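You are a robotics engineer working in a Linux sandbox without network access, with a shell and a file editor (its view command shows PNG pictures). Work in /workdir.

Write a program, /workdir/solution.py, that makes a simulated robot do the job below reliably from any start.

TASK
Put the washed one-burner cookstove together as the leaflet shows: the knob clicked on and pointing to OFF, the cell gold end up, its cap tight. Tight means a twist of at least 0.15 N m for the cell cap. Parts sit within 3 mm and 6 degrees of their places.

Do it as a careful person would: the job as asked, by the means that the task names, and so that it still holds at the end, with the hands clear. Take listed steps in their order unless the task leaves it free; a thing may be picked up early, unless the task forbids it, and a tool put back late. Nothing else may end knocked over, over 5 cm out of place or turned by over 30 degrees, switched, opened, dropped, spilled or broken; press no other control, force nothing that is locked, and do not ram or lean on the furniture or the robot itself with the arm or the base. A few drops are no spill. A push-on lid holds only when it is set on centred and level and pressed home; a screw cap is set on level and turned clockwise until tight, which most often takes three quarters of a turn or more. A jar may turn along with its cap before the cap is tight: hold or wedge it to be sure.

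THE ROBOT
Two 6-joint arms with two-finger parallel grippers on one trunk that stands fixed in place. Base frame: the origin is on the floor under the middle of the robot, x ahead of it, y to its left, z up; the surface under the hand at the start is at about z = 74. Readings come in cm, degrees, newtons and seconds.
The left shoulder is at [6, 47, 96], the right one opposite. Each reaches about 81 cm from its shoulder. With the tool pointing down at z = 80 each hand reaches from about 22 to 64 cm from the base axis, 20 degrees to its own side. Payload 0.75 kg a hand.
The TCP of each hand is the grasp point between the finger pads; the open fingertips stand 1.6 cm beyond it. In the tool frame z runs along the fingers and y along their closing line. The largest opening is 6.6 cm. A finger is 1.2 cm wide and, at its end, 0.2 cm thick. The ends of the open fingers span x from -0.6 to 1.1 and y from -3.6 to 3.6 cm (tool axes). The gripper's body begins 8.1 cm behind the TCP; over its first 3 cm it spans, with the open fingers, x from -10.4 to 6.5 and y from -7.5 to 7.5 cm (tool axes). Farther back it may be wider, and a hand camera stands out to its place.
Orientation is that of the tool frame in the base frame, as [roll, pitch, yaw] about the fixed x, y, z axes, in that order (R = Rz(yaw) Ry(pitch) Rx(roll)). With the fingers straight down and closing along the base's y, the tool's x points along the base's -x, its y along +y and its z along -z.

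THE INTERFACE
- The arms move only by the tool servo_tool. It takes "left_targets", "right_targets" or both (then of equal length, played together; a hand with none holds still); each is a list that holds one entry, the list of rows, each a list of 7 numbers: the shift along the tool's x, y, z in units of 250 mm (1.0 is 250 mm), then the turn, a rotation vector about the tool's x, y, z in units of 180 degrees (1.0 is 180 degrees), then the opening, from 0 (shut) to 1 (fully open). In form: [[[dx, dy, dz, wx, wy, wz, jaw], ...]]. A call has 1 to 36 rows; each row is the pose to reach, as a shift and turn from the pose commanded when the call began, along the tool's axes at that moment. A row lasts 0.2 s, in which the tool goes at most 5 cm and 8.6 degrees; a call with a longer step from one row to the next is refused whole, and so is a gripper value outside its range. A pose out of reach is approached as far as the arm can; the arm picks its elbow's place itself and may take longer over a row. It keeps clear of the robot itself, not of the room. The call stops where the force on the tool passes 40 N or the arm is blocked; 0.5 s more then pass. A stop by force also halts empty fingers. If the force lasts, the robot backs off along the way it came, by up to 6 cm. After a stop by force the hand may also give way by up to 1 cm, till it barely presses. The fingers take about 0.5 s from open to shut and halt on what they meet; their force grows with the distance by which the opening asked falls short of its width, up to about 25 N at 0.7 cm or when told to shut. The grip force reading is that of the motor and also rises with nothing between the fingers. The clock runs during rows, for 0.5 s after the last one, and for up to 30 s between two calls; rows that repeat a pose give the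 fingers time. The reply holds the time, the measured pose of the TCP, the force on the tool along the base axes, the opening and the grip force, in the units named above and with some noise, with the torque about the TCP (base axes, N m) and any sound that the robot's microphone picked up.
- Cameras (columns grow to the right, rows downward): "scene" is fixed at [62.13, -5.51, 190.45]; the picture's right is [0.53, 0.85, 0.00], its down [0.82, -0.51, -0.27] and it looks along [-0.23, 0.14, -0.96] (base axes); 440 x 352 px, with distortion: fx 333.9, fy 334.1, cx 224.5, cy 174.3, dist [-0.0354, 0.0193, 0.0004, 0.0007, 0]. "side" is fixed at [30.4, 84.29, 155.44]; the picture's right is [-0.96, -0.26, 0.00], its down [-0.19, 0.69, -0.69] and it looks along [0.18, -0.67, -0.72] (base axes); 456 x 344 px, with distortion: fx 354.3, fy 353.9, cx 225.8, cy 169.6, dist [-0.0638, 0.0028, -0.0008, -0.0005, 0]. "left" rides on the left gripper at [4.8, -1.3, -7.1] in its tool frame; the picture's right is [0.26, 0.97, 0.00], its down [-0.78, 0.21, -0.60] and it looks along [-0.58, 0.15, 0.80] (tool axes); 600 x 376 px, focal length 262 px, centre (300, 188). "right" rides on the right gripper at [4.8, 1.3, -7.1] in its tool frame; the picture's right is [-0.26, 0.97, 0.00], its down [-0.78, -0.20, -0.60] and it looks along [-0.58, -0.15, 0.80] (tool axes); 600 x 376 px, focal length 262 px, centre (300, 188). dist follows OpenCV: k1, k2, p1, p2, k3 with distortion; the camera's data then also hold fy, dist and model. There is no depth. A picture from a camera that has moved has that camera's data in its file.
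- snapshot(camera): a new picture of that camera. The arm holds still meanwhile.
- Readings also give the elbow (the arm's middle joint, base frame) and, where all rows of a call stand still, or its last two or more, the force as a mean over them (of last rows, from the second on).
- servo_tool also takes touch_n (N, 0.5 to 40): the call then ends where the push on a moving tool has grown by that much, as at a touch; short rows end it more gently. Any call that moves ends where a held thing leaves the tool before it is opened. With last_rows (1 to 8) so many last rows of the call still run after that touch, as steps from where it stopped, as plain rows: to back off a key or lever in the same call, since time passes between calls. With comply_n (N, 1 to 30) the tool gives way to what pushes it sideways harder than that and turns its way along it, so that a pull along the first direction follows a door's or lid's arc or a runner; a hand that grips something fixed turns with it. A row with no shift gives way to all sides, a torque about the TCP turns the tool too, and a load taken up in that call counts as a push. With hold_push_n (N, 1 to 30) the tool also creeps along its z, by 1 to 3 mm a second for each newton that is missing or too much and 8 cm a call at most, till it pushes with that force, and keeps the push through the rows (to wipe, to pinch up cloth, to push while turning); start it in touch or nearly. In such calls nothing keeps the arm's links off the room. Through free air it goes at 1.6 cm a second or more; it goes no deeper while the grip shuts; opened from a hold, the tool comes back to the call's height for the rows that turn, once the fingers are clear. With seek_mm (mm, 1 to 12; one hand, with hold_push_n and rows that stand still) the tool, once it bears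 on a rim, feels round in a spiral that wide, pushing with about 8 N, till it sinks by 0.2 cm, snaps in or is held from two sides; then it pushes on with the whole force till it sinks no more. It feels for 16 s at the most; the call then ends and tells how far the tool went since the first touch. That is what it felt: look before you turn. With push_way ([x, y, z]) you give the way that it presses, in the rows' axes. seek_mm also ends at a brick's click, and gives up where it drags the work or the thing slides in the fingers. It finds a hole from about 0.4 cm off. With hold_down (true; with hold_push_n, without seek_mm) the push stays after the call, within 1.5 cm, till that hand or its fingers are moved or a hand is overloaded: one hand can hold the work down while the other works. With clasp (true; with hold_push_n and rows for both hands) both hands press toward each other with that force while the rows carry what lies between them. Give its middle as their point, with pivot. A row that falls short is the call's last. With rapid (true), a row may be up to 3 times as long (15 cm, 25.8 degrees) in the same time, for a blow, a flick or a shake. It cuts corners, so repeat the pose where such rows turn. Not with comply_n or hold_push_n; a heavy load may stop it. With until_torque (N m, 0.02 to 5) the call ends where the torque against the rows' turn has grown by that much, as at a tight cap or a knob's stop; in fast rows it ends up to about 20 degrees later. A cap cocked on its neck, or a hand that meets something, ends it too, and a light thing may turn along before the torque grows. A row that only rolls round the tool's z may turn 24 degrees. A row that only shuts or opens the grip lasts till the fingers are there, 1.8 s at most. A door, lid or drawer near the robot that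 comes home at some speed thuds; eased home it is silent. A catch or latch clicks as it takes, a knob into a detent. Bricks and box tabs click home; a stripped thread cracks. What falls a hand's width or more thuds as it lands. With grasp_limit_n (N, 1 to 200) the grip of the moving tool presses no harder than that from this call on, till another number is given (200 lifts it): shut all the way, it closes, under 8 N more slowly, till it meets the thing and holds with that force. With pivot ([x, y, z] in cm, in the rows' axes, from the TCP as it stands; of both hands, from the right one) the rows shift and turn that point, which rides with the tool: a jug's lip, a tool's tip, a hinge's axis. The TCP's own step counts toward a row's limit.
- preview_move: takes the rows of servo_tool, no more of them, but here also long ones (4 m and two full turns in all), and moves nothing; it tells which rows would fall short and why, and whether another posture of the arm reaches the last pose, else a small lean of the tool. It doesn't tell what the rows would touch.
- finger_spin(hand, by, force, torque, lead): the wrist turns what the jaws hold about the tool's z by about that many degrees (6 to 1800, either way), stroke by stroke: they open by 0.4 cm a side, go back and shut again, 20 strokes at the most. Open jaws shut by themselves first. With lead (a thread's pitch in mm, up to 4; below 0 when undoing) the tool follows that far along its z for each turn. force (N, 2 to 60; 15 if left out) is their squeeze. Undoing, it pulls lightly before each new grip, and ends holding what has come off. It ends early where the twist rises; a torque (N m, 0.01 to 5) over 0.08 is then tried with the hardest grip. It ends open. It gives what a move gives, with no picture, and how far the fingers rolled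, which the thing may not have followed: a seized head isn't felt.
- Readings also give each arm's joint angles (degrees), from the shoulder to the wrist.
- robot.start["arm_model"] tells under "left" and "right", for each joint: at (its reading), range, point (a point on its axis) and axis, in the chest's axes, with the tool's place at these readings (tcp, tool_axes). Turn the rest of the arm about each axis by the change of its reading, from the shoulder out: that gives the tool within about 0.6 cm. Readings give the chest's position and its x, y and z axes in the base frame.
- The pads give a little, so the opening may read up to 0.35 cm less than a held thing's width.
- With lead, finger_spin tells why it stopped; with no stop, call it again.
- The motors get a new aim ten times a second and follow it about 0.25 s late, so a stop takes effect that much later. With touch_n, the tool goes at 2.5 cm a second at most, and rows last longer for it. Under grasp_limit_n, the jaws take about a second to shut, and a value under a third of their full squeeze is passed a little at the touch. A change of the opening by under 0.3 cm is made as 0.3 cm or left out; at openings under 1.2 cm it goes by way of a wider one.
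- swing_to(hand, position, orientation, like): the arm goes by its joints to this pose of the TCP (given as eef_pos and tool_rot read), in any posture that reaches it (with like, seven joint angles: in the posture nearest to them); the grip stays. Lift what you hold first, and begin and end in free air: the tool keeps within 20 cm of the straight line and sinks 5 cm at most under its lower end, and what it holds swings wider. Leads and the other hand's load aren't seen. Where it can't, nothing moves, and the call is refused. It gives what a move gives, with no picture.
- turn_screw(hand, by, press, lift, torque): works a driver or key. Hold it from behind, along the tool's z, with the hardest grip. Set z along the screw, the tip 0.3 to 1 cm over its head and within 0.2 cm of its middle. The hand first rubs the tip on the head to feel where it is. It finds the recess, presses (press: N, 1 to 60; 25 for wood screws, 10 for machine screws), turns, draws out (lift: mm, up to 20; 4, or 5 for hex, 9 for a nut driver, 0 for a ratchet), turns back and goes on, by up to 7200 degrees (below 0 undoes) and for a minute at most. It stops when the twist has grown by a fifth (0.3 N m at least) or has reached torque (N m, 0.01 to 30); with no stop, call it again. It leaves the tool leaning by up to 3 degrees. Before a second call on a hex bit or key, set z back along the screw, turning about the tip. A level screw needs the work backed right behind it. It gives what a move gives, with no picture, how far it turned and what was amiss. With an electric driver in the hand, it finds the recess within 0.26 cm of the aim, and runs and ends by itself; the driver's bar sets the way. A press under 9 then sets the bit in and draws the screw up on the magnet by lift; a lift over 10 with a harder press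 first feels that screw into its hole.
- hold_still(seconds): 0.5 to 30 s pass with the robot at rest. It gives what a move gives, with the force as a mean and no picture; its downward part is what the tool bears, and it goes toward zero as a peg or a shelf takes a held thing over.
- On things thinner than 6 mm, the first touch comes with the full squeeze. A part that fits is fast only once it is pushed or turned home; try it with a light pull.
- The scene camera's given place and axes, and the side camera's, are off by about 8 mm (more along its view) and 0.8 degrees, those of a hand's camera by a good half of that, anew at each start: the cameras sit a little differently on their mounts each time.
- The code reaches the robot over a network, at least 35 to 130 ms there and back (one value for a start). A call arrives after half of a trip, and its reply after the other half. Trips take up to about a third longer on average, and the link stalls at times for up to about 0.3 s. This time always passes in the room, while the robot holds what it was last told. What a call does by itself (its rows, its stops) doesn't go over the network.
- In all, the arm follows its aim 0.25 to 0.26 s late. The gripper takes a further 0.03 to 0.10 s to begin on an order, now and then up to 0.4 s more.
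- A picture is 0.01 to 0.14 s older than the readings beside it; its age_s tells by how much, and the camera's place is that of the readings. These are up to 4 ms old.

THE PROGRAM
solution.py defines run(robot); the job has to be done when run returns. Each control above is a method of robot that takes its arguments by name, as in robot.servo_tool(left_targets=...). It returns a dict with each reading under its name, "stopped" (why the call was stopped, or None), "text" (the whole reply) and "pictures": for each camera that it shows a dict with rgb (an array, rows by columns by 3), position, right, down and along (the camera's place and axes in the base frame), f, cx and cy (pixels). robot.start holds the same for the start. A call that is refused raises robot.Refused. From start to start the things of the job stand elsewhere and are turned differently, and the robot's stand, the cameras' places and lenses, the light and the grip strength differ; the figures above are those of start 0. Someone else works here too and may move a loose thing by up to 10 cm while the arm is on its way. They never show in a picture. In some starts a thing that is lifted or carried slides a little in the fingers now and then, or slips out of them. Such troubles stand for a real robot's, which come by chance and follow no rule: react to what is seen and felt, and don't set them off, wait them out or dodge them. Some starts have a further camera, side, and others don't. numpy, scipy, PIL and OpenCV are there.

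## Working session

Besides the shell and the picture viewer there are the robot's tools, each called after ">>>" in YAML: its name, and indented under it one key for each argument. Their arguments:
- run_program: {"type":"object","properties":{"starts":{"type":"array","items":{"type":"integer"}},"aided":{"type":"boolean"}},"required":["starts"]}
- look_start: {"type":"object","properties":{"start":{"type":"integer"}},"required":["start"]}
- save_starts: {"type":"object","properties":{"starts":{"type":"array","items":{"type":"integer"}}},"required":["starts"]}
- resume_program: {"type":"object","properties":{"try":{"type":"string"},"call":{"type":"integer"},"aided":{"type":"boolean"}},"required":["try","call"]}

Start 0 reads:
t: 0.0
left_eef_pos: [32.8, 13.49, 103.94]
left_tool_rot: [179.3, -0.5, -180.0]
left_wrist_force: [-0.5, 0.1, -0.3]
left_moment: [0.03, 0.04, 0.02]
left_gripper_width: 6.6
left_gripper_force: 0.1
left_joint angles: [51.4, 14.3, 0.0, 75.1, 0.0, 91.4, 51.3]
left_elbow: [14.19, 36.7, 123.6]
right_eef_pos: [27.96, -7.69, 107.67]
right_tool_rot: [-179.2, -0.4, 180.0]
right_wrist_force: [-0.6, -0.9, 0.4]
right_moment: [0.01, -0.03, 0.01]
right_gripper_width: 6.6
right_gripper_force: 0.0
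right_joint angles: [60.8, 20.0, 0.0, 59.4, 0.0, 101.5, 60.7]
right_elbow: [13.69, -33.2, 122.1]
chest position: [0.0, 0.0, 96.01]
chest axes: [[1.0, 0.0, 0.0], [0.0, 1.0, 0.0], [0.0, 0.0, 1.0]]
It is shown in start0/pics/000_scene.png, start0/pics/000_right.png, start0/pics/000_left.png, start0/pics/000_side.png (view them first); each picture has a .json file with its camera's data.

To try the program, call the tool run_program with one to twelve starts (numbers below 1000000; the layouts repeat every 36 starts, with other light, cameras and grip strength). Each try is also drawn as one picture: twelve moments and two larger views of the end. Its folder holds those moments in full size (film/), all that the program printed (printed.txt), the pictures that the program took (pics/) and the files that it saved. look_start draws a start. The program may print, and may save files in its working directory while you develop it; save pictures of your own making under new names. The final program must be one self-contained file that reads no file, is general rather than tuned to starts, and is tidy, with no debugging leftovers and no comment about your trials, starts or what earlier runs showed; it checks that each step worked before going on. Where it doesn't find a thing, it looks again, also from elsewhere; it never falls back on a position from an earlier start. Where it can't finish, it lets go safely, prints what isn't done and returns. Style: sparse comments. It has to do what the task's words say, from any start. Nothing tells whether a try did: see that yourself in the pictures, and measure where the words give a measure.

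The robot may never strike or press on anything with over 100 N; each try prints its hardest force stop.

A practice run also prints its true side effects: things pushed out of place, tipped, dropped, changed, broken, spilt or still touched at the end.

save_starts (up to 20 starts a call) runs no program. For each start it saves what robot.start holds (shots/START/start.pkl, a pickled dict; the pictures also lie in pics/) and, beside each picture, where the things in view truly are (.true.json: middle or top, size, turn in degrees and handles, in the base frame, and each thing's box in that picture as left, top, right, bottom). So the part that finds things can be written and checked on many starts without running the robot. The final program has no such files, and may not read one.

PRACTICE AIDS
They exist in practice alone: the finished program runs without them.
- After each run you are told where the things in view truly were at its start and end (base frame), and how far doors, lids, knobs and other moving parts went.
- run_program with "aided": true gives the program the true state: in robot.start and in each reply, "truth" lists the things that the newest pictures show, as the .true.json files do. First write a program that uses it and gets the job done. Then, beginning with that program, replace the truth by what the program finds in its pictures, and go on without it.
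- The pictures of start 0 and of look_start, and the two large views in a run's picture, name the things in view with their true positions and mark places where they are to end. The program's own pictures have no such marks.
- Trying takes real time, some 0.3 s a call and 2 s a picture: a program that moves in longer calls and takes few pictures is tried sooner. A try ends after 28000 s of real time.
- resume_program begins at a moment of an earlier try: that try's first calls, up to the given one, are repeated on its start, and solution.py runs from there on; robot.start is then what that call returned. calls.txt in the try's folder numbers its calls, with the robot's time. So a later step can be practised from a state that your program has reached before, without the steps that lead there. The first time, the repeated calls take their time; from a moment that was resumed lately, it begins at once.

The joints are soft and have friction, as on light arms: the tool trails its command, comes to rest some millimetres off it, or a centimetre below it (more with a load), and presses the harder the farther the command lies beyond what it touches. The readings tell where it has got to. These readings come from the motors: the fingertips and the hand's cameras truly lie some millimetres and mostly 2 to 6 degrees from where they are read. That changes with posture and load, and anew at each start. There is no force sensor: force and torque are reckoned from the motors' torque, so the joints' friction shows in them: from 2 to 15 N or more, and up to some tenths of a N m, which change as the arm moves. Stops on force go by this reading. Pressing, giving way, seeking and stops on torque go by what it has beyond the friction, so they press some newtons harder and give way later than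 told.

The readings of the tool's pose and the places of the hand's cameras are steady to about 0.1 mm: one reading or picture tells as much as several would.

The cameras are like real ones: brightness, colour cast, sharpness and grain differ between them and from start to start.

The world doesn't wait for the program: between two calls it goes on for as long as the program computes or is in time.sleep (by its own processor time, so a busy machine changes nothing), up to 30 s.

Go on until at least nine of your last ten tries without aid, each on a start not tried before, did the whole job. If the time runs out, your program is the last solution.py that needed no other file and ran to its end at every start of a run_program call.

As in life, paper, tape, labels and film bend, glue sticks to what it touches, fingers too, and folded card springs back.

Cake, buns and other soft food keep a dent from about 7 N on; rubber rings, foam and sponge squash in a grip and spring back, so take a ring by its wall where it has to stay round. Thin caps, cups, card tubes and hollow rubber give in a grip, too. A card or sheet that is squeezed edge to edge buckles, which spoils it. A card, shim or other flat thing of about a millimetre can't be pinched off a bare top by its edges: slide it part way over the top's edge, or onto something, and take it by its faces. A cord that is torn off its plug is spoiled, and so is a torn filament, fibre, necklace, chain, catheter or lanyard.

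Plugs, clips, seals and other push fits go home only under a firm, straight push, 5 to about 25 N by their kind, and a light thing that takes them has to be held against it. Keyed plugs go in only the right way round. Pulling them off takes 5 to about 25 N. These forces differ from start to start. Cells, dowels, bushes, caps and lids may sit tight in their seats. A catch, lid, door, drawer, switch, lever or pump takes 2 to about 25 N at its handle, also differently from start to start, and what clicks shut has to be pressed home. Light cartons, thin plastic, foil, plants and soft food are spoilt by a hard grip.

```bash
cd /workdir && ls -laR . | head -50 && cat start0/pics/*.json && nproc && python3 -c "import numpy, scipy, cv2, PIL; print(numpy.__version__, scipy.__version__, cv2.__version__, PIL.__version__)"; pip list 2>/dev/null
```

```text
.:
total 16
drwxr-xr-x  4 agent agent 4096 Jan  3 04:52 .
drwxr-xr-x 22 root  root  4096 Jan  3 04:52 ..
drwxr-xr-x  2 agent agent 4096 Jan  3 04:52 pics
drwxr-xr-x  3 agent agent 4096 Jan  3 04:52 start0

./pics:
total 8
drwxr-xr-x 2 agent agent 4096 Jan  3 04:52 .
drwxr-xr-x 4 agent agent 4096 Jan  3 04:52 ..

./start0:
total 12
drwxr-xr-x 3 agent agent 4096 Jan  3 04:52 .
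drwxr-xr-x 4 agent agent 4096 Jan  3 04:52 ..
drwxr-xr-x 2 agent agent 4096 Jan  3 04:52 pics

./start0/pics:
total 1068
drwxr-xr-x 2 agent agent   4096 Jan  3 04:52 .
drwxr-xr-x 3 agent agent   4096 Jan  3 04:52 ..
-rw-r--r-- 1 agent agent    194 Jan  1  1970 000_left.json
-rw-r--r-- 1 agent agent 277935 Jan  1  1970 000_left.png
-rw-r--r-- 1 agent agent    197 Jan  1  1970 000_right.json
-rw-r--r-- 1 agent agent 311421 Jan  1  1970 000_right.png
-rw-r--r-- 1 agent agent    271 Jan  1  1970 000_scene.json
-rw-r--r-- 1 agent agent 238318 Jan  1  1970 000_scene.png
-rw-r--r-- 1 agent agent    275 Jan  1  1970 000_side.json
-rw-r--r-- 1 agent agent 232649 Jan  1  1970 000_side.png
{"position": [27.85, 12.15, 110.91], "right": [-0.2566, 0.9665, 0.0131], "down": [0.7805, 0.1992, 0.5925], "along": [0.57, 0.1623, -0.8055], "f": 262.2, "cx": 300.0, "cy": 188.0, "age_s": 0.048}{"position": [23.25, -6.39, 114.78], "right": [0.2547, 0.9669, -0.0162], "down": [0.7803, -0.1956, 0.594], "along": [0.5712, -0.1639, -0.8043], "f": 262.2, "cx": 300.0, "cy": 188.0, "age_s": 0.035}{"position": [62.13, -5.51, 190.45], "right": [0.5289, 0.8487, 0.0], "down": [0.8182, -0.51, -0.2655], "along": [-0.2253, 0.1404, -0.9641], "f": 333.9, "cx": 224.5, "cy": 174.3, "fy": 334.1, "dist": [-0.0354, 0.0193, 0.0004, 0.0007, 0], "model": "radial", "age_s": 0.031}{"position": [30.4, 84.29, 155.44], "right": [-0.9644, -0.2646, 0.0], "down": [-0.1904, 0.694, -0.6943], "along": [0.1837, -0.6696, -0.7197], "f": 354.3, "cx": 225.8, "cy": 169.6, "fy": 353.9, "dist": [-0.0638, 0.0028, -0.0008, -0.0005, 0], "model": "radial", "age_s": 0.046}2
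2.3.5 1.16.1 4.12.0 12.3.0
```

View /workdir/start0/pics/000_scene.png

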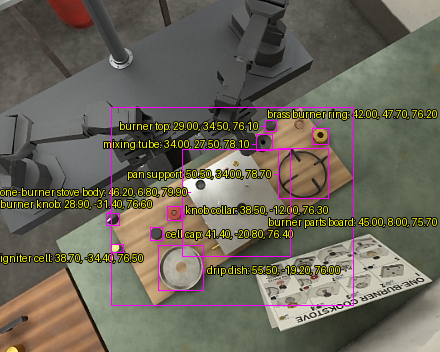

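View /workdir/start0/pics/000_right.png

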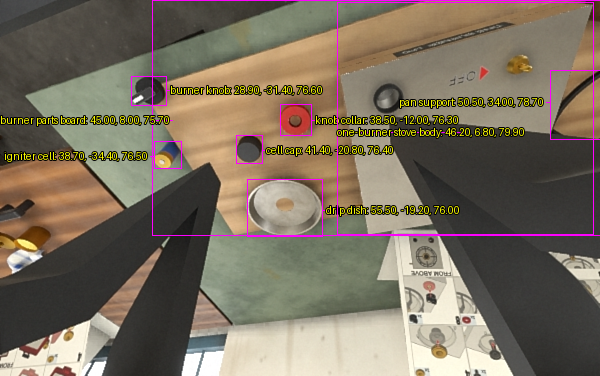

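View /workdir/start0/pics/000_left.png

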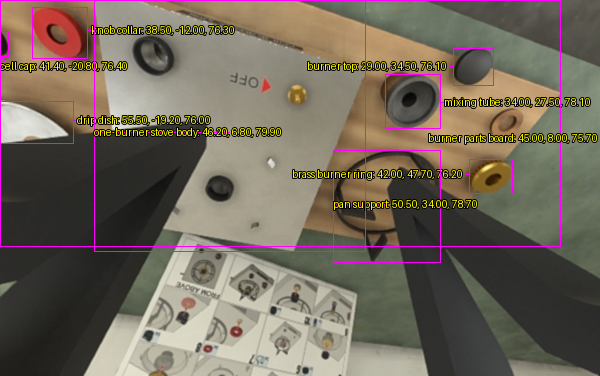

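View /workdir/start0/pics/000_side.png

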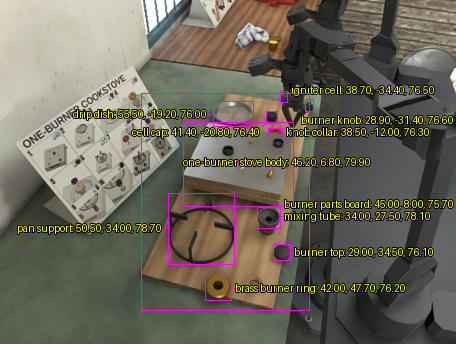

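>>> save_starts:
  starts: [0,1,2,3,4,5,6,7,8,9,10,11,12,13,14,15,16,17,18,19]

```text
shots/0: start.pkl, pics/000_scene.true.json, pics/000_right.true.json, pics/000_left.true.json, pics/000_side.true.json
shots/1: start.pkl, pics/000_scene.true.json, pics/000_right.true.json, pics/000_left.true.json, pics/000_side.true.json
shots/2: start.pkl, pics/000_scene.true.json, pics/000_right.true.json, pics/000_left.true.json, pics/000_side.true.json
shots/3: start.pkl, pics/000_scene.true.json, pics/000_right.true.json, pics/000_left.true.json, pics/000_side.true.json
shots/4: start.pkl, pics/000_scene.true.json, pics/000_right.true.json, pics/000_left.true.json, pics/000_side.true.json
shots/5: start.pkl, pics/000_scene.true.json, pics/000_right.true.json, pics/000_left.true.json, pics/000_side.true.json
shots/6: start.pkl, pics/000_scene.true.json, pics/000_right.true.json, pics/000_left.true.json, pics/000_side.true.json
shots/7: start.pkl, pics/000_scene.true.json, pics/000_right.true.json, pics/000_left.true.json, pics/000_side.true.json
shots/8: start.pkl, pics/000_scene.true.json, pics/000_right.true.json, pics/000_left.true.json, pics/000_side.true.json
shots/9: start.pkl, pics/000_scene.true.json, pics/000_right.true.json, pics/000_left.true.json, pics/000_side.true.json
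shots/10: start.pkl, pics/000_scene.true.json, pics/000_right.true.json, pics/000_left.true.json, pics/000_side.true.json
shots/11: start.pkl, pics/000_scene.true.json, pics/000_right.true.json, pics/000_left.true.json, pics/000_side.true.json
shots/12: start.pkl, pics/000_scene.true.json, pics/000_right.true.json, pics/000_left.true.json, pics/000_side.true.json
shots/13: start.pkl, pics/000_scene.true.json, pics/000_right.true.json, pics/000_left.true.json, pics/000_side.true.json
shots/14: start.pkl, pics/000_scene.true.json, pics/000_right.true.json, pics/000_left.true.json, pics/000_side.true.json
shots/15: start.pkl, pics/000_scene.true.json, pics/000_right.true.json, pics/000_left.true.json, pics/000_side.true.json
shots/16: start.pkl, pics/000_scene.true.json, pics/000_right.true.json, pics/000_left.true.json, pics/000_side.true.json
shots/17: start.pkl, pics/000_scene.true.json, pics/000_right.true.json, pics/000_left.true.json, pics/000_side.true.json
shots/18: start.pkl, pics/000_scene.true.json, pics/000_right.true.json, pics/000_left.true.json, pics/000_side.true.json
shots/19: start.pkl, pics/000_scene.true.json, pics/000_right.true.json, pics/000_left.true.json, pics/000_side.true.json
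```

>>> look_start:
  start: 1

```text
t: 0.0
left_eef_pos: [34.27, 9.07, 104.07]
left_tool_rot: [179.3, -0.5, 180.0]
left_wrist_force: [-0.6, 0.1, -0.4]
left_moment: [0.0, 0.04, -0.03]
left_gripper_width: 6.6
left_gripper_force: 0.1
left_joint angles: [53.3, 24.3, 0.0, 59.6, 0.0, 96.9, 53.3]
left_elbow: [16.61, 32.7, 120.92]
right_eef_pos: [38.92, -23.41, 104.0]
right_tool_rot: [-179.4, -0.6, 180.0]
right_wrist_force: [0.2, -0.4, -0.5]
right_moment: [-0.02, -0.05, 0.0]
right_gripper_width: 6.6
right_gripper_force: 0.0
right_joint angles: [35.7, 9.5, 0.0, 81.8, -0.1, 89.7, 35.6]
right_elbow: [14.82, -40.72, 124.59]
chest position: [-0.01, -0.0, 96.01]
chest axes: [[1.0, 0.0, 0.0], [0.0, 1.0, 0.0], [0.0, 0.0, 1.0]]
pictures: runs/002_start1/pics/000_scene.png, runs/002_start1/pics/000_right.png, runs/002_start1/pics/000_left.png, runs/002_start1/pics/000_side.png
```

```bash
cd /workdir && ls -R shots/0 runs; cat shots/0/pics/000_scene.true.json; echo; cat shots/0/pics/000_left.true.json; echo; python3 -c "
import pickle
d=pickle.load(open('shots/0/start.pkl','rb'))
for k,v in d.items():
    if k=='pictures':
        for c,p in v.items(): print(c,{a:(b if a!='rgb' else b.shape) for a,b in p.items()})
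    else: print(k,':',v)
"
```

```text
runs:
002_start1

runs/002_start1:
pics

runs/002_start1/pics:
000_left.json
000_left.png
000_right.json
000_right.png
000_scene.json
000_scene.png
000_side.json
000_side.png

shots/0:
pics
start.pkl

shots/0/pics:
000_left.json
000_left.png
000_left.true.json
000_right.json
000_right.png
000_right.true.json
000_scene.json
000_scene.png
000_scene.true.json
000_side.json
000_side.png
000_side.true.json
{"time_s": 0.0, "things": [{"name": "drip dish", "centre": [55.5, -19.2, 76.0], "size": [14.5, 14.5, 1.7], "yaw": 172.0, "tilt": 0, "foot_top_z": [75.2, 76.9], "box": [158, 245, 203, 290]}, {"name": "mixing tube", "centre": [34.0, 27.5, 78.1], "size": [5.8, 5.8, 5.8], "yaw": -90.0, "tilt": 0, "foot_top_z": [75.2, 81.0], "box": [256, 134, 272, 150]}, {"name": "brass burner ring", "centre": [42.0, 47.7, 76.2], "size": [5.8, 5.8, 2.0], "yaw": 82.0, "tilt": 0, "foot_top_z": [75.2, 77.1], "box": [312, 128, 328, 144]}, {"name": "burner top", "centre": [29.0, 34.5, 76.1], "size": [4.0, 4.0, 1.9], "yaw": 128.0, "tilt": 0, "foot_top_z": [75.2, 77.1], "box": [265, 120, 276, 131]}, {"name": "pan support", "centre": [50.5, 34.0, 78.7], "size": [17.7, 17.7, 7.0], "yaw": -90.0, "tilt": 0, "foot_top_z": [75.2, 82.2], "box": [278, 148, 328, 198]}, {"name": "knob collar", "centre": [38.5, -12.0, 76.3], "size": [4.8, 4.8, 0.9], "yaw": -90.0, "tilt": 0, "foot_top_z": [75.9, 76.8], "box": [167, 206, 181, 220]}, {"name": "igniter cell", "centre": [38.7, -34.4, 76.5], "size": [2.6, 2.6, 5.0], "yaw": 164.0, "tilt": 0, "foot_top_z": [74.0, 79.0], "box": [111, 244, 123, 252]}, {"name": "burner knob", "centre": [28.9, -31.4, 76.6], "size": [3.8, 3.8, 2.8], "yaw": -80.0, "tilt": 0, "foot_top_z": [75.2, 78.0], "box": [106, 213, 119, 225]}, {"name": "cell cap", "centre":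 [41.4, -20.8, 76.4], "size": [4.1, 4.1, 2.4], "yaw": 68.0, "tilt": 0, "foot_top_z": [75.2, 77.5], "box": [150, 227, 162, 240]}, {"name": "one-burner stove body", "centre": [46.2, 6.8, 79.9], "size": [27.5, 28.0, 9.4], "yaw": -90.0, "tilt": 0, "foot_top_z": [75.2, 84.6], "box": [182, 149, 290, 256]}, {"name": "burner parts board", "centre": [45.0, 8.0, 75.7], "size": [82.0, 33.0, 3.4], "yaw": -90.0, "tilt": 0, "foot_top_z": [74.0, 77.4], "box": [111, 107, 353, 305]}]}
{"time_s": 0.0, "things": [{"name": "drip dish", "centre": [55.5, -19.2, 76.0], "size": [14.5, 14.5, 1.7], "yaw": 172.0, "tilt": 0, "foot_top_z": [75.2, 76.9], "box": [0, 101, 73, 143]}, {"name": "mixing tube", "centre": [34.0, 27.5, 78.1], "size": [5.8, 5.8, 5.8], "yaw": -90.0, "tilt": 0, "foot_top_z": [75.2, 81.0], "box": [385, 74, 440, 128]}, {"name": "brass burner ring", "centre": [42.0, 47.7, 76.2], "size": [5.8, 5.8, 2.0], "yaw": 82.0, "tilt": 0, "foot_top_z": [75.2, 77.1], "box": [469, 159, 512, 193]}, {"name": "burner top", "centre": [29.0, 34.5, 76.1], "size": [4.0, 4.0, 1.9], "yaw": 128.0, "tilt": 0, "foot_top_z": [75.2, 77.1], "box": [453, 48, 493, 85]}, {"name": "pan support", "centre": [50.5, 34.0, 78.7], "size": [17.7, 17.7, 7.0], "yaw": -90.0, "tilt": 0, "foot_top_z": [75.2, 82.2], "box": [333, 150, 440, 262]}, {"name": "knob collar", "centre": [38.5, -12.0, 76.3], "size": [4.8, 4.8, 0.9], "yaw": -90.0, "tilt": 0, "foot_top_z": [75.9, 76.8], "box": [32, 7, 87, 58]}, {"name": "igniter cell", "centre": [38.7, -34.4, 76.5], "size": [2.6, 2.6, 5.0], "yaw": 164.0, "tilt": 0, "foot_top_z": [74.0, 79.0]}, {"name": "burner knob", "centre": [28.9, -31.4, 76.6], "size": [3.8, 3.8, 2.8], "yaw": -80.0, "tilt": 0, "foot_top_z": [75.2, 78.0]}, {"name": "cell cap", "centre": [41.4, -20.8, 76.4], "size": [4.1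, 4.1, 2.4], "yaw": 68.0, "tilt": 0, "foot_top_z": [75.2, 77.5], "box": [0, 31, 8, 56]}, {"name": "one-burner stove body", "centre": [46.2, 6.8, 79.9], "size": [27.5, 28.0, 9.4], "yaw": -90.0, "tilt": 0, "foot_top_z": [75.2, 84.6], "box": [94, 0, 365, 251]}, {"name": "burner parts board", "centre": [45.0, 8.0, 75.7], "size": [82.0, 33.0, 3.4], "yaw": -90.0, "tilt": 0, "foot_top_z": [74.0, 77.4], "box": [0, 0, 560, 246]}]}
stopped : None
text : t: 0.0
left_eef_pos: [32.8, 13.49, 103.94]
left_tool_rot: [179.3, -0.5, -180.0]
left_wrist_force: [-0.5, 0.1, -0.3]
left_moment: [0.03, 0.04, 0.02]
left_gripper_width: 6.6
left_gripper_force: 0.1
left_joint angles: [51.4, 14.3, 0.0, 75.1, 0.0, 91.4, 51.3]
left_elbow: [14.19, 36.7, 123.6]
right_eef_pos: [27.96, -7.69, 107.67]
right_tool_rot: [-179.2, -0.4, 180.0]
right_wrist_force: [-0.6, -0.9, 0.4]
right_moment: [0.01, -0.03, 0.01]
right_gripper_width: 6.6
right_gripper_force: 0.0
right_joint angles: [60.8, 20.0, 0.0, 59.4, 0.0, 101.5, 60.7]
right_elbow: [13.69, -33.2, 122.1]
chest position: [0.0, 0.0, 96.01]
chest axes: [[1.0, 0.0, 0.0], [0.0, 1.0, 0.0], [0.0, 0.0, 1.0]]
t : 0.0
left_eef_pos : [32.8, 13.49, 103.94]
left_tool_rot : [179.3, -0.5, -180.0]
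left_wrist_force : [-0.5, 0.1, -0.3]
left_moment : [0.03, 0.04, 0.02]
left_gripper_width : 6.6
left_gripper_force : 0.1
left_joint angles : [51.4, 14.3, 0.0, 75.1, 0.0, 91.4, 51.3]
left_elbow : [14.19, 36.7, 123.6]
right_eef_pos : [27.96, -7.69, 107.67]
right_tool_rot : [-179.2, -0.4, 180.0]
right_wrist_force : [-0.6, -0.9, 0.4]
right_moment : [0.01, -0.03, 0.01]
right_gripper_width : 6.6
right_gripper_force : 0.0
right_joint angles : [60.8, 20.0, 0.0, 59.4, 0.0, 101.5, 60.7]
right_elbow : [13.69, -33.2, 122.1]
chest position : [0.0, 0.0, 96.01]
chest axes : [[1.0, 0.0, 0.0], [0.0, 1.0, 0.0], [0.0, 0.0, 1.0]]
scene {'position': array([ 62.13,  -5.51, 190.45]), 'right': array([0.5289, 0.8487, 0.    ]), 'down': array([ 0.8182, -0.51  , -0.2655]), 'along': array([-0.2253,  0.1404, -0.9641]), 'f': 333.9, 'cx': 224.5, 'cy': 174.3, 'fy': 334.1, 'dist': array([-0.0354,  0.0193,  0.0004,  0.0007,  0.    ]), 'model': 'radial', 'age_s': 0.031, 'rgb': (352, 440, 3)}
right {'position': array([ 23.25,  -6.39, 114.78]), 'right': array([ 0.2547,  0.9669, -0.0162]), 'down': array([ 0.7803, -0.1956,  0.594 ]), 'along': array([ 0.5712, -0.1639, -0.8043]), 'f': 262.2, 'cx': 300.0, 'cy': 188.0, 'age_s': 0.035, 'rgb': (376, 600, 3)}
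left {'position': array([ 27.85,  12.15, 110.91]), 'right': array([-0.2566,  0.9665,  0.0131]), 'down': array([0.7805, 0.1992, 0.5925]), 'along': array([ 0.57  ,  0.1623, -0.8055]), 'f': 262.2, 'cx': 300.0, 'cy': 188.0, 'age_s': 0.048, 'rgb': (376, 600, 3)}
side {'position': array([ 30.4 ,  84.29, 155.44]), 'right': array([-0.9644, -0.2646,  0.    ]), 'down': array([-0.1904,  0.694 , -0.6943]), 'along': array([ 0.1837, -0.6696, -0.7197]), 'f': 354.3, 'cx': 225.8, 'cy': 169.6, 'fy': 353.9, 'dist': array([-0.0638,  0.0028, -0.0008, -0.0005,  0.    ]), 'model': 'radial', 'age_s': 0.046, 'rgb': (344, 456, 3)}
arm_model : {'left': {'at': [51.37, 14.31, 0.0, 75.08, -0.01, 91.45, 51.31], 'range': [[-175.0, 175.0], [-104.0, 70.0], [0.0, 0.0], [2.0, 178.0], [-175.0, 175.0], [-105.0, 126.0], [-175.0, 175.0]], 'point': [[6.0, 47.0, -4.81], [6.0, 47.0, 0.0], [6.0, 47.0, 0.0], [14.23, 36.7, 27.6], [26.72, 21.08, 27.81], [32.96, 13.27, 27.91], [32.87, 13.39, 17.44]], 'axis': [[0.0, 0.0, -1.0], [0.7811, 0.6244, 0.0], [0.0, 0.0, 0.0], [0.7811, 0.6244, 0.0], [-0.6243, 0.7811, -0.0105], [0.7811, 0.6244, 0.0002], [0.0091, -0.0116, 0.9999]], 'slides': [False, False, False, False, False, False, False], 'tcp': [32.79, 13.5, 7.94], 'tool_axes': [[-1.0, 0.0002, 0.0083], [0.0003, 0.9999, 0.0116], [-0.0083, 0.0116, -0.9999]]}, 'right': {'at': [60.79, 20.02, 0.0, 59.44, 0.0, 101.51, 60.74], 'range': [[-175.0, 175.0], [-104.0, 70.0], [0.0, 0.0], [2.0, 178.0], [-175.0, 175.0], [-105.0, 126.0], [-175.0, 175.0]], 'point': [[6.0, -47.0, -4.8], [6.0, -47.0, 0.0], [6.0, -47.0, 0.0], [13.74, -33.15, 26.15], [23.34, -15.99, 29.81], [28.13, -7.41, 31.64], [28.05, -7.56, 21.17]], 'axis': [[0.0, 0.0, 1.0], [-0.8729, 0.4879, 0.0], [0.0, 0.0, 0.0], [-0.8729, 0.4879, 0.0], [0.4797, 0.8581, 0.183], [-0.8729, 0.4879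, 0.0], [-0.0082, -0.0147, -0.9999]], 'slides': [False, False, False, False, False, False, False], 'tcp': [27.98, -7.7, 11.67], 'tool_axes': [[-1.0, -0.0002, 0.0074], [-0.0003, 0.9999, -0.0147], [-0.0074, -0.0147, -0.9999]]}}
```

>>> save_starts:
  starts: [20,21,22,23,24,25,26,27,28,29,30,31,32,33,34,35,36,37,38,39]

```text
shots/20: start.pkl, pics/000_scene.true.json, pics/000_right.true.json, pics/000_left.true.json, pics/000_side.true.json
shots/21: start.pkl, pics/000_scene.true.json, pics/000_right.true.json, pics/000_left.true.json, pics/000_side.true.json
shots/22: start.pkl, pics/000_scene.true.json, pics/000_right.true.json, pics/000_left.true.json, pics/000_side.true.json
shots/23: start.pkl, pics/000_scene.true.json, pics/000_right.true.json, pics/000_left.true.json, pics/000_side.true.json
shots/24: start.pkl, pics/000_scene.true.json, pics/000_right.true.json, pics/000_left.true.json, pics/000_side.true.json
shots/25: start.pkl, pics/000_scene.true.json, pics/000_right.true.json, pics/000_left.true.json, pics/000_side.true.json
shots/26: start.pkl, pics/000_scene.true.json, pics/000_right.true.json, pics/000_left.true.json, pics/000_side.true.json
shots/27: start.pkl, pics/000_scene.true.json, pics/000_right.true.json, pics/000_left.true.json, pics/000_side.true.json
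shots/28: start.pkl, pics/000_scene.true.json, pics/000_right.true.json, pics/000_left.true.json, pics/000_side.true.json
shots/29: start.pkl, pics/000_scene.true.json, pics/000_right.true.json, pics/000_left.true.json, pics/000_side.true.json
shots/30: start.pkl, pics/000_scene.true.json, pics/000_right.true.json, pics/000_left.true.json, pics/000_side.true.json
shots/31: start.pkl, pics/000_scene.true.json, pics/000_right.true.json, pics/000_left.true.json, pics/000_side.true.json
shots/32: start.pkl, pics/000_scene.true.json, pics/000_right.true.json, pics/000_left.true.json, pics/000_side.true.json
shots/33: start.pkl, pics/000_scene.true.json, pics/000_right.true.json, pics/000_left.true.json, pics/000_side.true.json
shots/34: start.pkl, pics/000_scene.true.json, pics/000_right.true.json, pics/000_left.true.json, pics/000_side.true.json
shots/35: start.pkl, pics/000_scene.true.json, pics/000_right.true.json, pics/000_left.true.json, pics/000_side.true.json
shots/36: start.pkl, pics/000_scene.true.json, pics/000_right.true.json, pics/000_left.true.json, pics/000_side.true.json
shots/37: start.pkl, pics/000_scene.true.json, pics/000_right.true.json, pics/000_left.true.json, pics/000_side.true.json
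shots/38: start.pkl, pics/000_scene.true.json, pics/000_right.true.json, pics/000_left.true.json, pics/000_side.true.json
shots/39: start.pkl, pics/000_scene.true.json, pics/000_right.true.json, pics/000_left.true.json, pics/000_side.true.json
```

View /workdir/runs/002_start1/pics/000_scene.png

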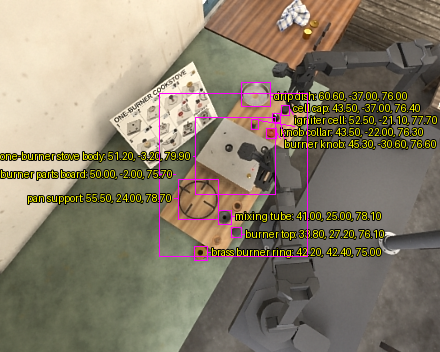

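```bash
cd /workdir && cat > tab.py <<'E'
import json,glob,pickle
T={}
for s in range(40):
    th={}
    for f in glob.glob(f'shots/{s}/pics/*.true.json'):
        for t in json.load(open(f))['things']: th[t['name']]=t
    T[s]=th
if __name__=='__main__':
    names=sorted({n for s in T for n in T[s]})
    print(names)
    for n in names:
        print('==',n, {tuple(T[s][n]['size']) for s in T if n in T[s]}, {k for s in T if n in T[s] for k in T[s][n]})
        print(' | '.join(f"{s}:{t['centre'][0]:.0f},{t['centre'][1]:.0f},z{t['foot_top_z'][0]},y{t['yaw']:.0f}"+(f",T{t['tilt']}" if t['tilt'] else '') for s in range(36) for t in [T[s].get(n)] if t))
E
python3 tab.py
```

```text
['brass burner ring', 'burner knob', 'burner parts board', 'burner top', 'cell cap', 'drip dish', 'igniter cell', 'knob collar', 'mixing tube', 'one-burner stove body', 'pan support']
== brass burner ring {(5.8, 5.8, 2.0)} {'foot_top_z', 'tilt', 'box', 'centre', 'size', 'name', 'yaw'}
0:42,48,z75.2,y82 | 1:42,42,z74.0,y-161 | 2:44,43,z75.2,y-155 | 3:42,39,z75.2,y153 | 4:34,27,z75.2,y48 | 5:31,34,z75.2,y95 | 6:40,23,z75.2,y-7 | 7:34,35,z75.2,y-79 | 8:30,28,z75.2,y-32 | 9:32,33,z73.5,y100,T24 | 10:43,40,z73.4,y-71,T22 | 11:37,37,z73.6,y93,T24 | 12:35,40,z75.2,y26 | 13:39,22,z75.2,y-90 | 14:32,30,z75.2,y-57 | 15:33,38,z73.4,y12,T26 | 16:38,36,z73.5,y-175,T30 | 17:42,42,z74.0,y-139 | 18:34,36,z75.2,y-90 | 19:29,41,z75.2,y119 | 20:41,42,z75.2,y47 | 21:29,24,z75.2,y132 | 22:31,36,z75.2,y46 | 23:30,32,z75.2,y-157 | 24:34,41,z73.4,y56,T19 | 25:39,32,z75.2,y-90 | 26:33,38,z75.2,y-179 | 27:36,36,z75.2,y39 | 28:30,40,z75.2,y89 | 29:40,47,z74.0,y-144 | 30:30,33,z75.2,y52 | 31:47,46,z73.5,y-15,T21 | 32:34,42,z74.0,y-39 | 33:50,55,z73.4,y106,T27 | 34:43,41,z73.9,y-176,T7 | 35:30,33,z75.2,y-122
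== burner knob {(3.8, 3.8, 2.8)} {'foot_top_z', 'tilt', 'box', 'centre', 'size', 'name', 'yaw'}
0:29,-31,z75.2,y-80 | 1:45,-31,z75.2,y-21 | 2:42,-25,z75.2,y-97 | 3:37,-33,z75.2,y41 | 4:46,-36,z75.2,y3 | 5:29,-26,z75.2,y-175 | 6:37,-16,z74.0,y-93,T28 | 7:43,-28,z75.2,y140 | 8:50,-44,z73.8,y-12,T29 | 9:32,-8,z73.7,y151,T24 | 10:50,-38,z75.2,y-19 | 11:59,-40,z73.7,y-39,T23 | 12:37,-27,z75.2,y-81 | 13:32,-23,z73.7,y-110,T27 | 14:48,-40,z73.9,y-94,T24 | 15:43,-24,z75.2,y44 | 16:40,-13,z75.2,y55 | 17:36,-32,z75.2,y33 | 18:30,-19,z75.2,y85 | 19:35,-18,z75.2,y-41 | 20:41,-8,z75.2,y-81 | 21:27,-14,z73.7,y-128,T26 | 22:30,-20,z75.2,y-133 | 23:30,-41,z74.0,y-9 | 24:27,-9,z73.6,y-154,T33 | 25:36,-22,z75.2,y-21 | 26:42,-35,z74.0,y89 | 27:30,-23,z75.2,y5 | 28:29,-16,z75.2,y46 | 29:45,-41,z74.0,y170 | 30:31,-26,z75.2,y-149 | 31:50,-35,z75.2,y152 | 32:34,-46,z74.0,y-172 | 33:37,-9,z73.7,y-72,T29 | 34:40,-36,z75.2,y64 | 35:32,-20,z75.2,y52
== burner parts board {(82.0, 33.0, 3.4)} {'foot_top_z', 'tilt', 'box', 'centre', 'size', 'name', 'yaw'}
0:45,8,z74.0,y-90 | 1:50,-2,z74.0,y-90 | 2:50,3,z74.0,y-90 | 3:45,-2,z74.0,y-90 | 4:50,-7,z74.0,y-90 | 5:45,3,z74.0,y-90 | 6:55,-7,z74.0,y-90 | 7:50,8,z74.0,y-90 | 8:45,-2,z74.0,y-90 | 9:50,8,z74.0,y-90 | 10:45,-2,z74.0,y-90 | 11:55,3,z74.0,y-90 | 12:50,8,z74.0,y-90 | 13:50,-7,z74.0,y-90 | 14:45,3,z74.0,y-90 | 15:50,3,z74.0,y-90 | 16:55,8,z74.0,y-90 | 17:50,-2,z74.0,y-90 | 18:45,8,z74.0,y-90 | 19:45,13,z74.0,y-90 | 20:55,13,z74.0,y-90 | 21:45,-2,z74.0,y-90 | 22:45,8,z74.0,y-90 | 23:45,3,z74.0,y-90 | 24:45,-2,z74.0,y-90 | 25:50,3,z74.0,y-90 | 26:45,8,z74.0,y-90 | 27:45,3,z74.0,y-90 | 28:45,8,z74.0,y-90 | 29:50,3,z74.0,y-90 | 30:45,3,z74.0,y-90 | 31:50,3,z74.0,y-90 | 32:50,-2,z74.0,y-90 | 33:55,13,z74.0,y-90 | 34:50,-2,z74.0,y-90 | 35:45,3,z74.0,y-90
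== burner top {(4.0, 4.0, 1.9)} {'foot_top_z', 'tilt', 'box', 'centre', 'size', 'name', 'yaw'}
0:29,34,z75.2,y128 | 1:34,27,z75.2,y-90 | 2:32,44,z73.6,y-148,T12 | 3:27,38,z73.7,y24,T11 | 4:43,32,z75.2,y74 | 5:30,45,z72.9,y44,T49 | 6:45,35,z73.7,y-167,T12 | 7:34,52,z74.0,y-64 | 8:32,41,z74.0,y-132 | 9:37,47,z75.2,y14 | 10:28,40,z73.6,y156,T12 | 11:41,29,z75.2,y-160 | 12:40,52,z74.0,y-138 | 13:37,32,z75.2,y6 | 14:45,45,z73.7,y-106,T12 | 15:32,11,z73.7,y10,T11 | 16:40,44,z75.2,y93 | 17:32,13,z73.6,y-27,T12 | 18:29,45,z75.2,y-10 | 19:37,53,z75.2,y34 | 20:51,56,z74.0,y106 | 21:36,42,z74.0,y-49 | 22:38,52,z74.0,y96 | 23:39,45,z73.8,y93,T12 | 24:46,39,z75.2,y-89 | 25:39,47,z74.0,y164 | 26:46,49,z75.2,y-156 | 27:29,46,z74.0,y53 | 28:37,50,z73.8,y-3,T11 | 29:36,33,z75.2,y6 | 30:48,43,z75.2,y-106 | 31:35,34,z75.2,y-20 | 32:39,28,z75.2,y174 | 33:42,53,z75.2,y-12 | 34:32,10,z73.6,y36,T12 | 35:37,47,z74.0,y22
== cell cap {(4.1, 4.1, 2.4)} {'foot_top_z', 'tilt', 'box', 'centre', 'size', 'name', 'yaw'}
0:41,-21,z75.2,y68 | 1:44,-37,z75.2,y16 | 2:39,-39,z73.9,y-96,T24 | 3:40,-44,z73.9,y96,T24 | 4:34,-29,z75.2,y81 | 5:32,-40,z73.9,y-98,T19 | 6:52,-35,z75.2,y128 | 7:33,-36,z74.0,y-161 | 8:40,-33,z75.2,y-166 | 9:49,-34,z73.8,y18,T22 | 10:37,-32,z75.2,y-169 | 11:39,-39,z73.9,y162,T20 | 12:54,-31,z75.2,y-49 | 13:44,-49,z73.7,y-23,T24 | 14:29,-36,z75.2,y-91 | 15:48,-37,z75.2,y119 | 16:48,-25,z75.2,y-30 | 17:52,-42,z75.2,y-11 | 18:50,-35,z73.8,y-71,T22 | 19:41,-31,z74.0,y129 | 20:37,-23,z73.8,y75,T23 | 21:37,-40,z75.2,y72 | 22:40,-20,z75.2,y156 | 23:37,-40,z74.0,y31 | 24:44,-43,z75.2,y-54 | 25:38,-41,z74.0,y128 | 26:29,-6,z75.2,y-92 | 27:46,-38,z75.2,y162 | 28:47,-35,z73.8,y28,T20 | 29:36,-32,z75.2,y-124 | 30:41,-37,z75.2,y-64 | 31:43,-40,z73.8,y111,T22 | 32:48,-33,z75.2,y9 | 33:41,-30,z73.8,y14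,T22 | 34:35,-23,z75.2,y-169 | 35:34,-41,z74.0,y-51
== drip dish {(14.5, 14.5, 1.7)} {'foot_top_z', 'tilt', 'box', 'centre', 'size', 'name', 'yaw'}
0:56,-19,z75.2,y172 | 1:61,-37,z75.2,y-110 | 2:57,-22,z75.2,y-90 | 3:58,-29,z75.2,y137 | 4:60,-34,z75.2,y85 | 5:56,-29,z75.2,y72 | 6:65,-37,z75.2,y94 | 7:60,-30,z75.2,y-93 | 8:57,-28,z75.2,y-95 | 9:63,-19,z75.2,y-135 | 10:52,-26,z75.2,y-90 | 11:62,-22,z75.2,y-90 | 12:62,-17,z75.2,y13 | 13:64,-34,z75.2,y-88 | 14:57,-25,z75.2,y113 | 15:63,-27,z75.2,y-140 | 16:61,-32,z75.2,y-99 | 17:60,-30,z75.2,y89 | 18:57,-18,z75.2,y169 | 19:56,-15,z75.2,y-39 | 20:68,-20,z75.2,y44 | 21:53,-26,z75.2,y-89 | 22:56,-24,z75.2,y-126 | 23:54,-32,z75.2,y-45 | 24:56,-26,z75.2,y-96 | 25:61,-31,z75.2,y143 | 26:54,-26,z75.2,y174 | 27:56,-23,z75.2,y-171 | 28:56,-20,z75.2,y63 | 29:57,-22,z75.2,y-90 | 30:58,-28,z75.2,y-160 | 31:57,-22,z75.2,y-90 | 32:63,-26,z75.2,y-179 | 33:64,-14,z75.2,y-112 | 34:60,-36,z75.2,y-176 | 35:57,-24,z75.2,y-167
== igniter cell {(2.6, 2.6, 5.0)} {'foot_top_z', 'tilt', 'box', 'centre', 'size', 'name', 'yaw'}
0:39,-34,z74.0,y164 | 1:52,-21,z75.2,y85 | 2:34,-32,z75.2,y-164 | 3:48,-44,z74.0,y179 | 4:36,-36,z75.2,y117 | 5:30,-19,z75.2,y-70 | 6:58,-48,z75.2,y-13 | 7:45,-36,z74.0,y-9 | 8:29,-19,z75.2,y-53 | 9:37,-32,z75.2,y-4 | 10:31,-39,z75.2,y123 | 11:39,-32,z75.2,y161 | 12:39,-36,z74.0,y-77 | 13:43,-43,z75.2,y-176 | 14:37,-41,z73.5,y-177,T90 | 15:32,-28,z74.0,y-28 | 16:48,-35,z74.0,y-128 | 17:48,-36,z75.2,y-77 | 18:42,-37,z73.5,y180,T90 | 19:33,-26,z75.2,y-163 | 20:51,-22,z75.2,y-42 | 21:48,-48,z73.7,y0,T90 | 22:41,-27,z75.2,y-17 | 23:33,-30,z75.2,y127 | 24:31,-46,z74.0,y-127 | 25:34,-34,z75.2,y10 | 26:29,0,z75.2,y41 | 27:29,-1,z75.2,y96 | 28:31,-36,z74.0,y-5,T90 | 29:34,-13,z75.2,y147 | 30:32,-16,z75.2,y3 | 31:41,-30,z75.2,y5 | 32:52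,-45,z74.0,y-98 | 33:48,-21,z75.2,y-55 | 34:47,-30,z75.2,y-149 | 35:29,-32,z75.2,y139
== knob collar {(4.8, 4.8, 0.9)} {'foot_top_z', 'tilt', 'box', 'centre', 'size', 'name', 'yaw'}
0:38,-12,z75.9,y-90 | 1:44,-22,z75.9,y-90 | 2:44,-17,z75.9,y-90 | 3:38,-22,z75.9,y-90 | 4:44,-27,z75.9,y-90 | 5:38,-17,z75.9,y-90 | 6:48,-27,z75.9,y-90 | 7:44,-12,z75.9,y-90 | 8:38,-22,z75.9,y-90 | 9:44,-12,z75.9,y-90 | 10:38,-22,z75.9,y-90 | 11:48,-17,z75.9,y-90 | 12:44,-12,z75.9,y-90 | 13:44,-27,z75.9,y-90 | 14:38,-17,z75.9,y-90 | 15:44,-17,z75.9,y-90 | 16:48,-12,z75.9,y-90 | 17:44,-22,z75.9,y-90 | 18:38,-12,z75.9,y-90 | 19:38,-7,z75.9,y-90 | 20:48,-7,z75.9,y-90 | 21:38,-22,z75.9,y-90 | 22:38,-12,z75.9,y-90 | 23:38,-17,z75.9,y-90 | 24:38,-22,z75.9,y-90 | 25:44,-17,z75.9,y-90 | 26:38,-12,z75.9,y-90 | 27:38,-17,z75.9,y-90 | 28:38,-12,z75.9,y-90 | 29:44,-17,z75.9,y-90 | 30:38,-17,z75.9,y-90 | 31:44,-17,z75.9,y-90 | 32:44,-22,z75.9,y-90 | 33:48,-7,z75.9,y-90 | 34:44,-22,z75.9,y-90 | 35:38,-17,z75.9,y-90
== mixing tube {(5.8, 5.8, 5.8)} {'foot_top_z', 'tilt', 'box', 'centre', 'size', 'name', 'yaw'}
0:34,28,z75.2,y-90 | 1:41,25,z75.2,y-16 | 2:39,22,z75.2,y-90 | 3:29,23,z75.2,y-107 | 4:39,12,z75.2,y-90 | 5:34,22,z75.2,y-90 | 6:39,11,z75.2,y-153 | 7:39,28,z75.2,y-90 | 8:29,15,z75.2,y177 | 9:44,52,z74.0,y81 | 10:31,20,z75.2,y-90 | 11:40,23,z75.2,y89 | 12:35,26,z75.2,y-153 | 13:51,34,z75.2,y16 | 14:32,47,z74.0,y166 | 15:47,46,z74.0,y-9 | 16:44,28,z75.2,y-90 | 17:38,23,z75.2,y-150 | 18:34,28,z75.2,y-90 | 19:37,31,z75.2,y-177 | 20:44,32,z75.2,y-90 | 21:29,15,z75.2,y82 | 22:34,28,z75.2,y-90 | 23:30,20,z75.2,y-96 | 24:34,18,z75.2,y-90 | 25:39,22,z75.2,y-90 | 26:34,28,z75.2,y-90 | 27:34,22,z75.2,y-90 | 28:29,28,z75.2,y-20 | 29:34,21,z75.2,y-122 | 30:38,43,z75.2,y88 | 31:35,24,z75.2,y-1 | 32:41,22,z75.2,y-96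 | 33:44,32,z75.2,y-90 | 34:38,28,z75.2,y-49 | 35:34,22,z75.2,y-90
== one-burner stove body {(27.5, 28.0, 9.4)} {'foot_top_z', 'tilt', 'box', 'centre', 'size', 'name', 'yaw'}
0:46,7,z75.2,y-90 | 1:51,-3,z75.2,y-90 | 2:51,2,z75.2,y-90 | 3:46,-3,z75.2,y-90 | 4:51,-8,z75.2,y-90 | 5:46,2,z75.2,y-90 | 6:56,-8,z75.2,y-90 | 7:51,7,z75.2,y-90 | 8:46,-3,z75.2,y-90 | 9:51,7,z75.2,y-90 | 10:46,-3,z75.2,y-90 | 11:56,2,z75.2,y-90 | 12:51,7,z75.2,y-90 | 13:51,-8,z75.2,y-90 | 14:46,2,z75.2,y-90 | 15:51,2,z75.2,y-90 | 16:56,7,z75.2,y-90 | 17:51,-3,z75.2,y-90 | 18:46,7,z75.2,y-90 | 19:46,12,z75.2,y-90 | 20:56,12,z75.2,y-90 | 21:46,-3,z75.2,y-90 | 22:46,7,z75.2,y-90 | 23:46,2,z75.2,y-90 | 24:46,-3,z75.2,y-90 | 25:51,2,z75.2,y-90 | 26:46,7,z75.2,y-90 | 27:46,2,z75.2,y-90 | 28:46,7,z75.2,y-90 | 29:51,2,z75.2,y-90 | 30:46,2,z75.2,y-90 | 31:51,2,z75.2,y-90 | 32:51,-3,z75.2,y-90 | 33:56,12,z75.2,y-90 | 34:51,-3,z75.2,y-90 | 35:46,2,z75.2,y-90
== pan support {(17.7, 17.7, 7.0)} {'foot_top_z', 'tilt', 'box', 'centre', 'size', 'name', 'yaw'}
0:50,34,z75.2,y-90 | 1:56,24,z75.2,y-90 | 2:56,29,z75.2,y-90 | 3:50,24,z75.2,y-90 | 4:56,19,z75.2,y-90 | 5:50,33,z75.2,y86 | 6:59,23,z75.2,y-4 | 7:56,34,z75.2,y-90 | 8:50,29,z75.2,y110 | 9:53,34,z75.2,y-113 | 10:50,24,z75.2,y-90 | 11:59,37,z75.2,y-110 | 12:52,38,z75.2,y-8 | 13:56,19,z75.2,y-90 | 14:48,28,z75.2,y167 | 15:56,29,z75.2,y-90 | 16:59,43,z75.2,y180 | 17:56,24,z75.2,y-90 | 18:50,39,z75.2,y-2 | 19:50,39,z75.2,y-90 | 20:60,39,z75.2,y-90 | 21:50,24,z75.2,y-90 | 22:50,34,z75.2,y-90 | 23:50,29,z75.2,y-90 | 24:50,24,z75.2,y-90 | 25:56,37,z75.2,y16 | 26:50,34,z75.2,y-90 | 27:50,29,z75.2,y-90 | 28:50,34,z75.2,y-90 | 29:56,29,z75.2,y-90 | 30:50,29,z75.2,y-90 | 31:56,29,z75.2,y-90 | 32:56,24,z75.2,y-90 | 33:60,39,z75.2,y-90 | 34:56,24,z75.2,y-90 | 35:50,29,z75.2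,y-90
```

```bash
cd /workdir && mkdir -p v && cat > mont.py <<'E'
import sys,cv2,numpy as np
def mont(files,out,cols,scale=1,labels=True):
    ims=[]
    for f in files:
        im=cv2.imread(f) if isinstance(f,str) else f
        if im is None: continue
        im=cv2.resize(im,None,fx=scale,fy=scale,interpolation=cv2.INTER_CUBIC if scale>1 else cv2.INTER_AREA)
        if labels and isinstance(f,str): cv2.putText(im,'/'.join(f.replace('/pics','').split('/')[-2:]),(3,12),0,0.4,(0,255,255),1)
        ims.append(im)
    h=max(i.shape[0] for i in ims); w=max(i.shape[1] for i in ims)
    rows=(len(ims)+cols-1)//cols
    M=np.zeros((rows*h,cols*w,3),np.uint8)
    for k,i in enumerate(ims): M[k//cols*h:k//cols*h+i.shape[0],k%cols*w:k%cols*w+i.shape[1]]=i
    cv2.imwrite(out,M)
if __name__=='__main__':
    mont(sys.argv[4:],sys.argv[1],int(sys.argv[2]),float(sys.argv[3]))
E
python3 mont.py v/a.png 4 1 $(for s in 0 1 2 3 4 5 6 7 8 9 10 11; do echo shots/$s/pics/000_scene.png; done); python3 mont.py v/b.png 4 1 $(for s in 0 1 2 3 4 5 6 7 8 9 10 11; do echo shots/$s/pics/000_side.png; done)
```

```text
(no output)
```

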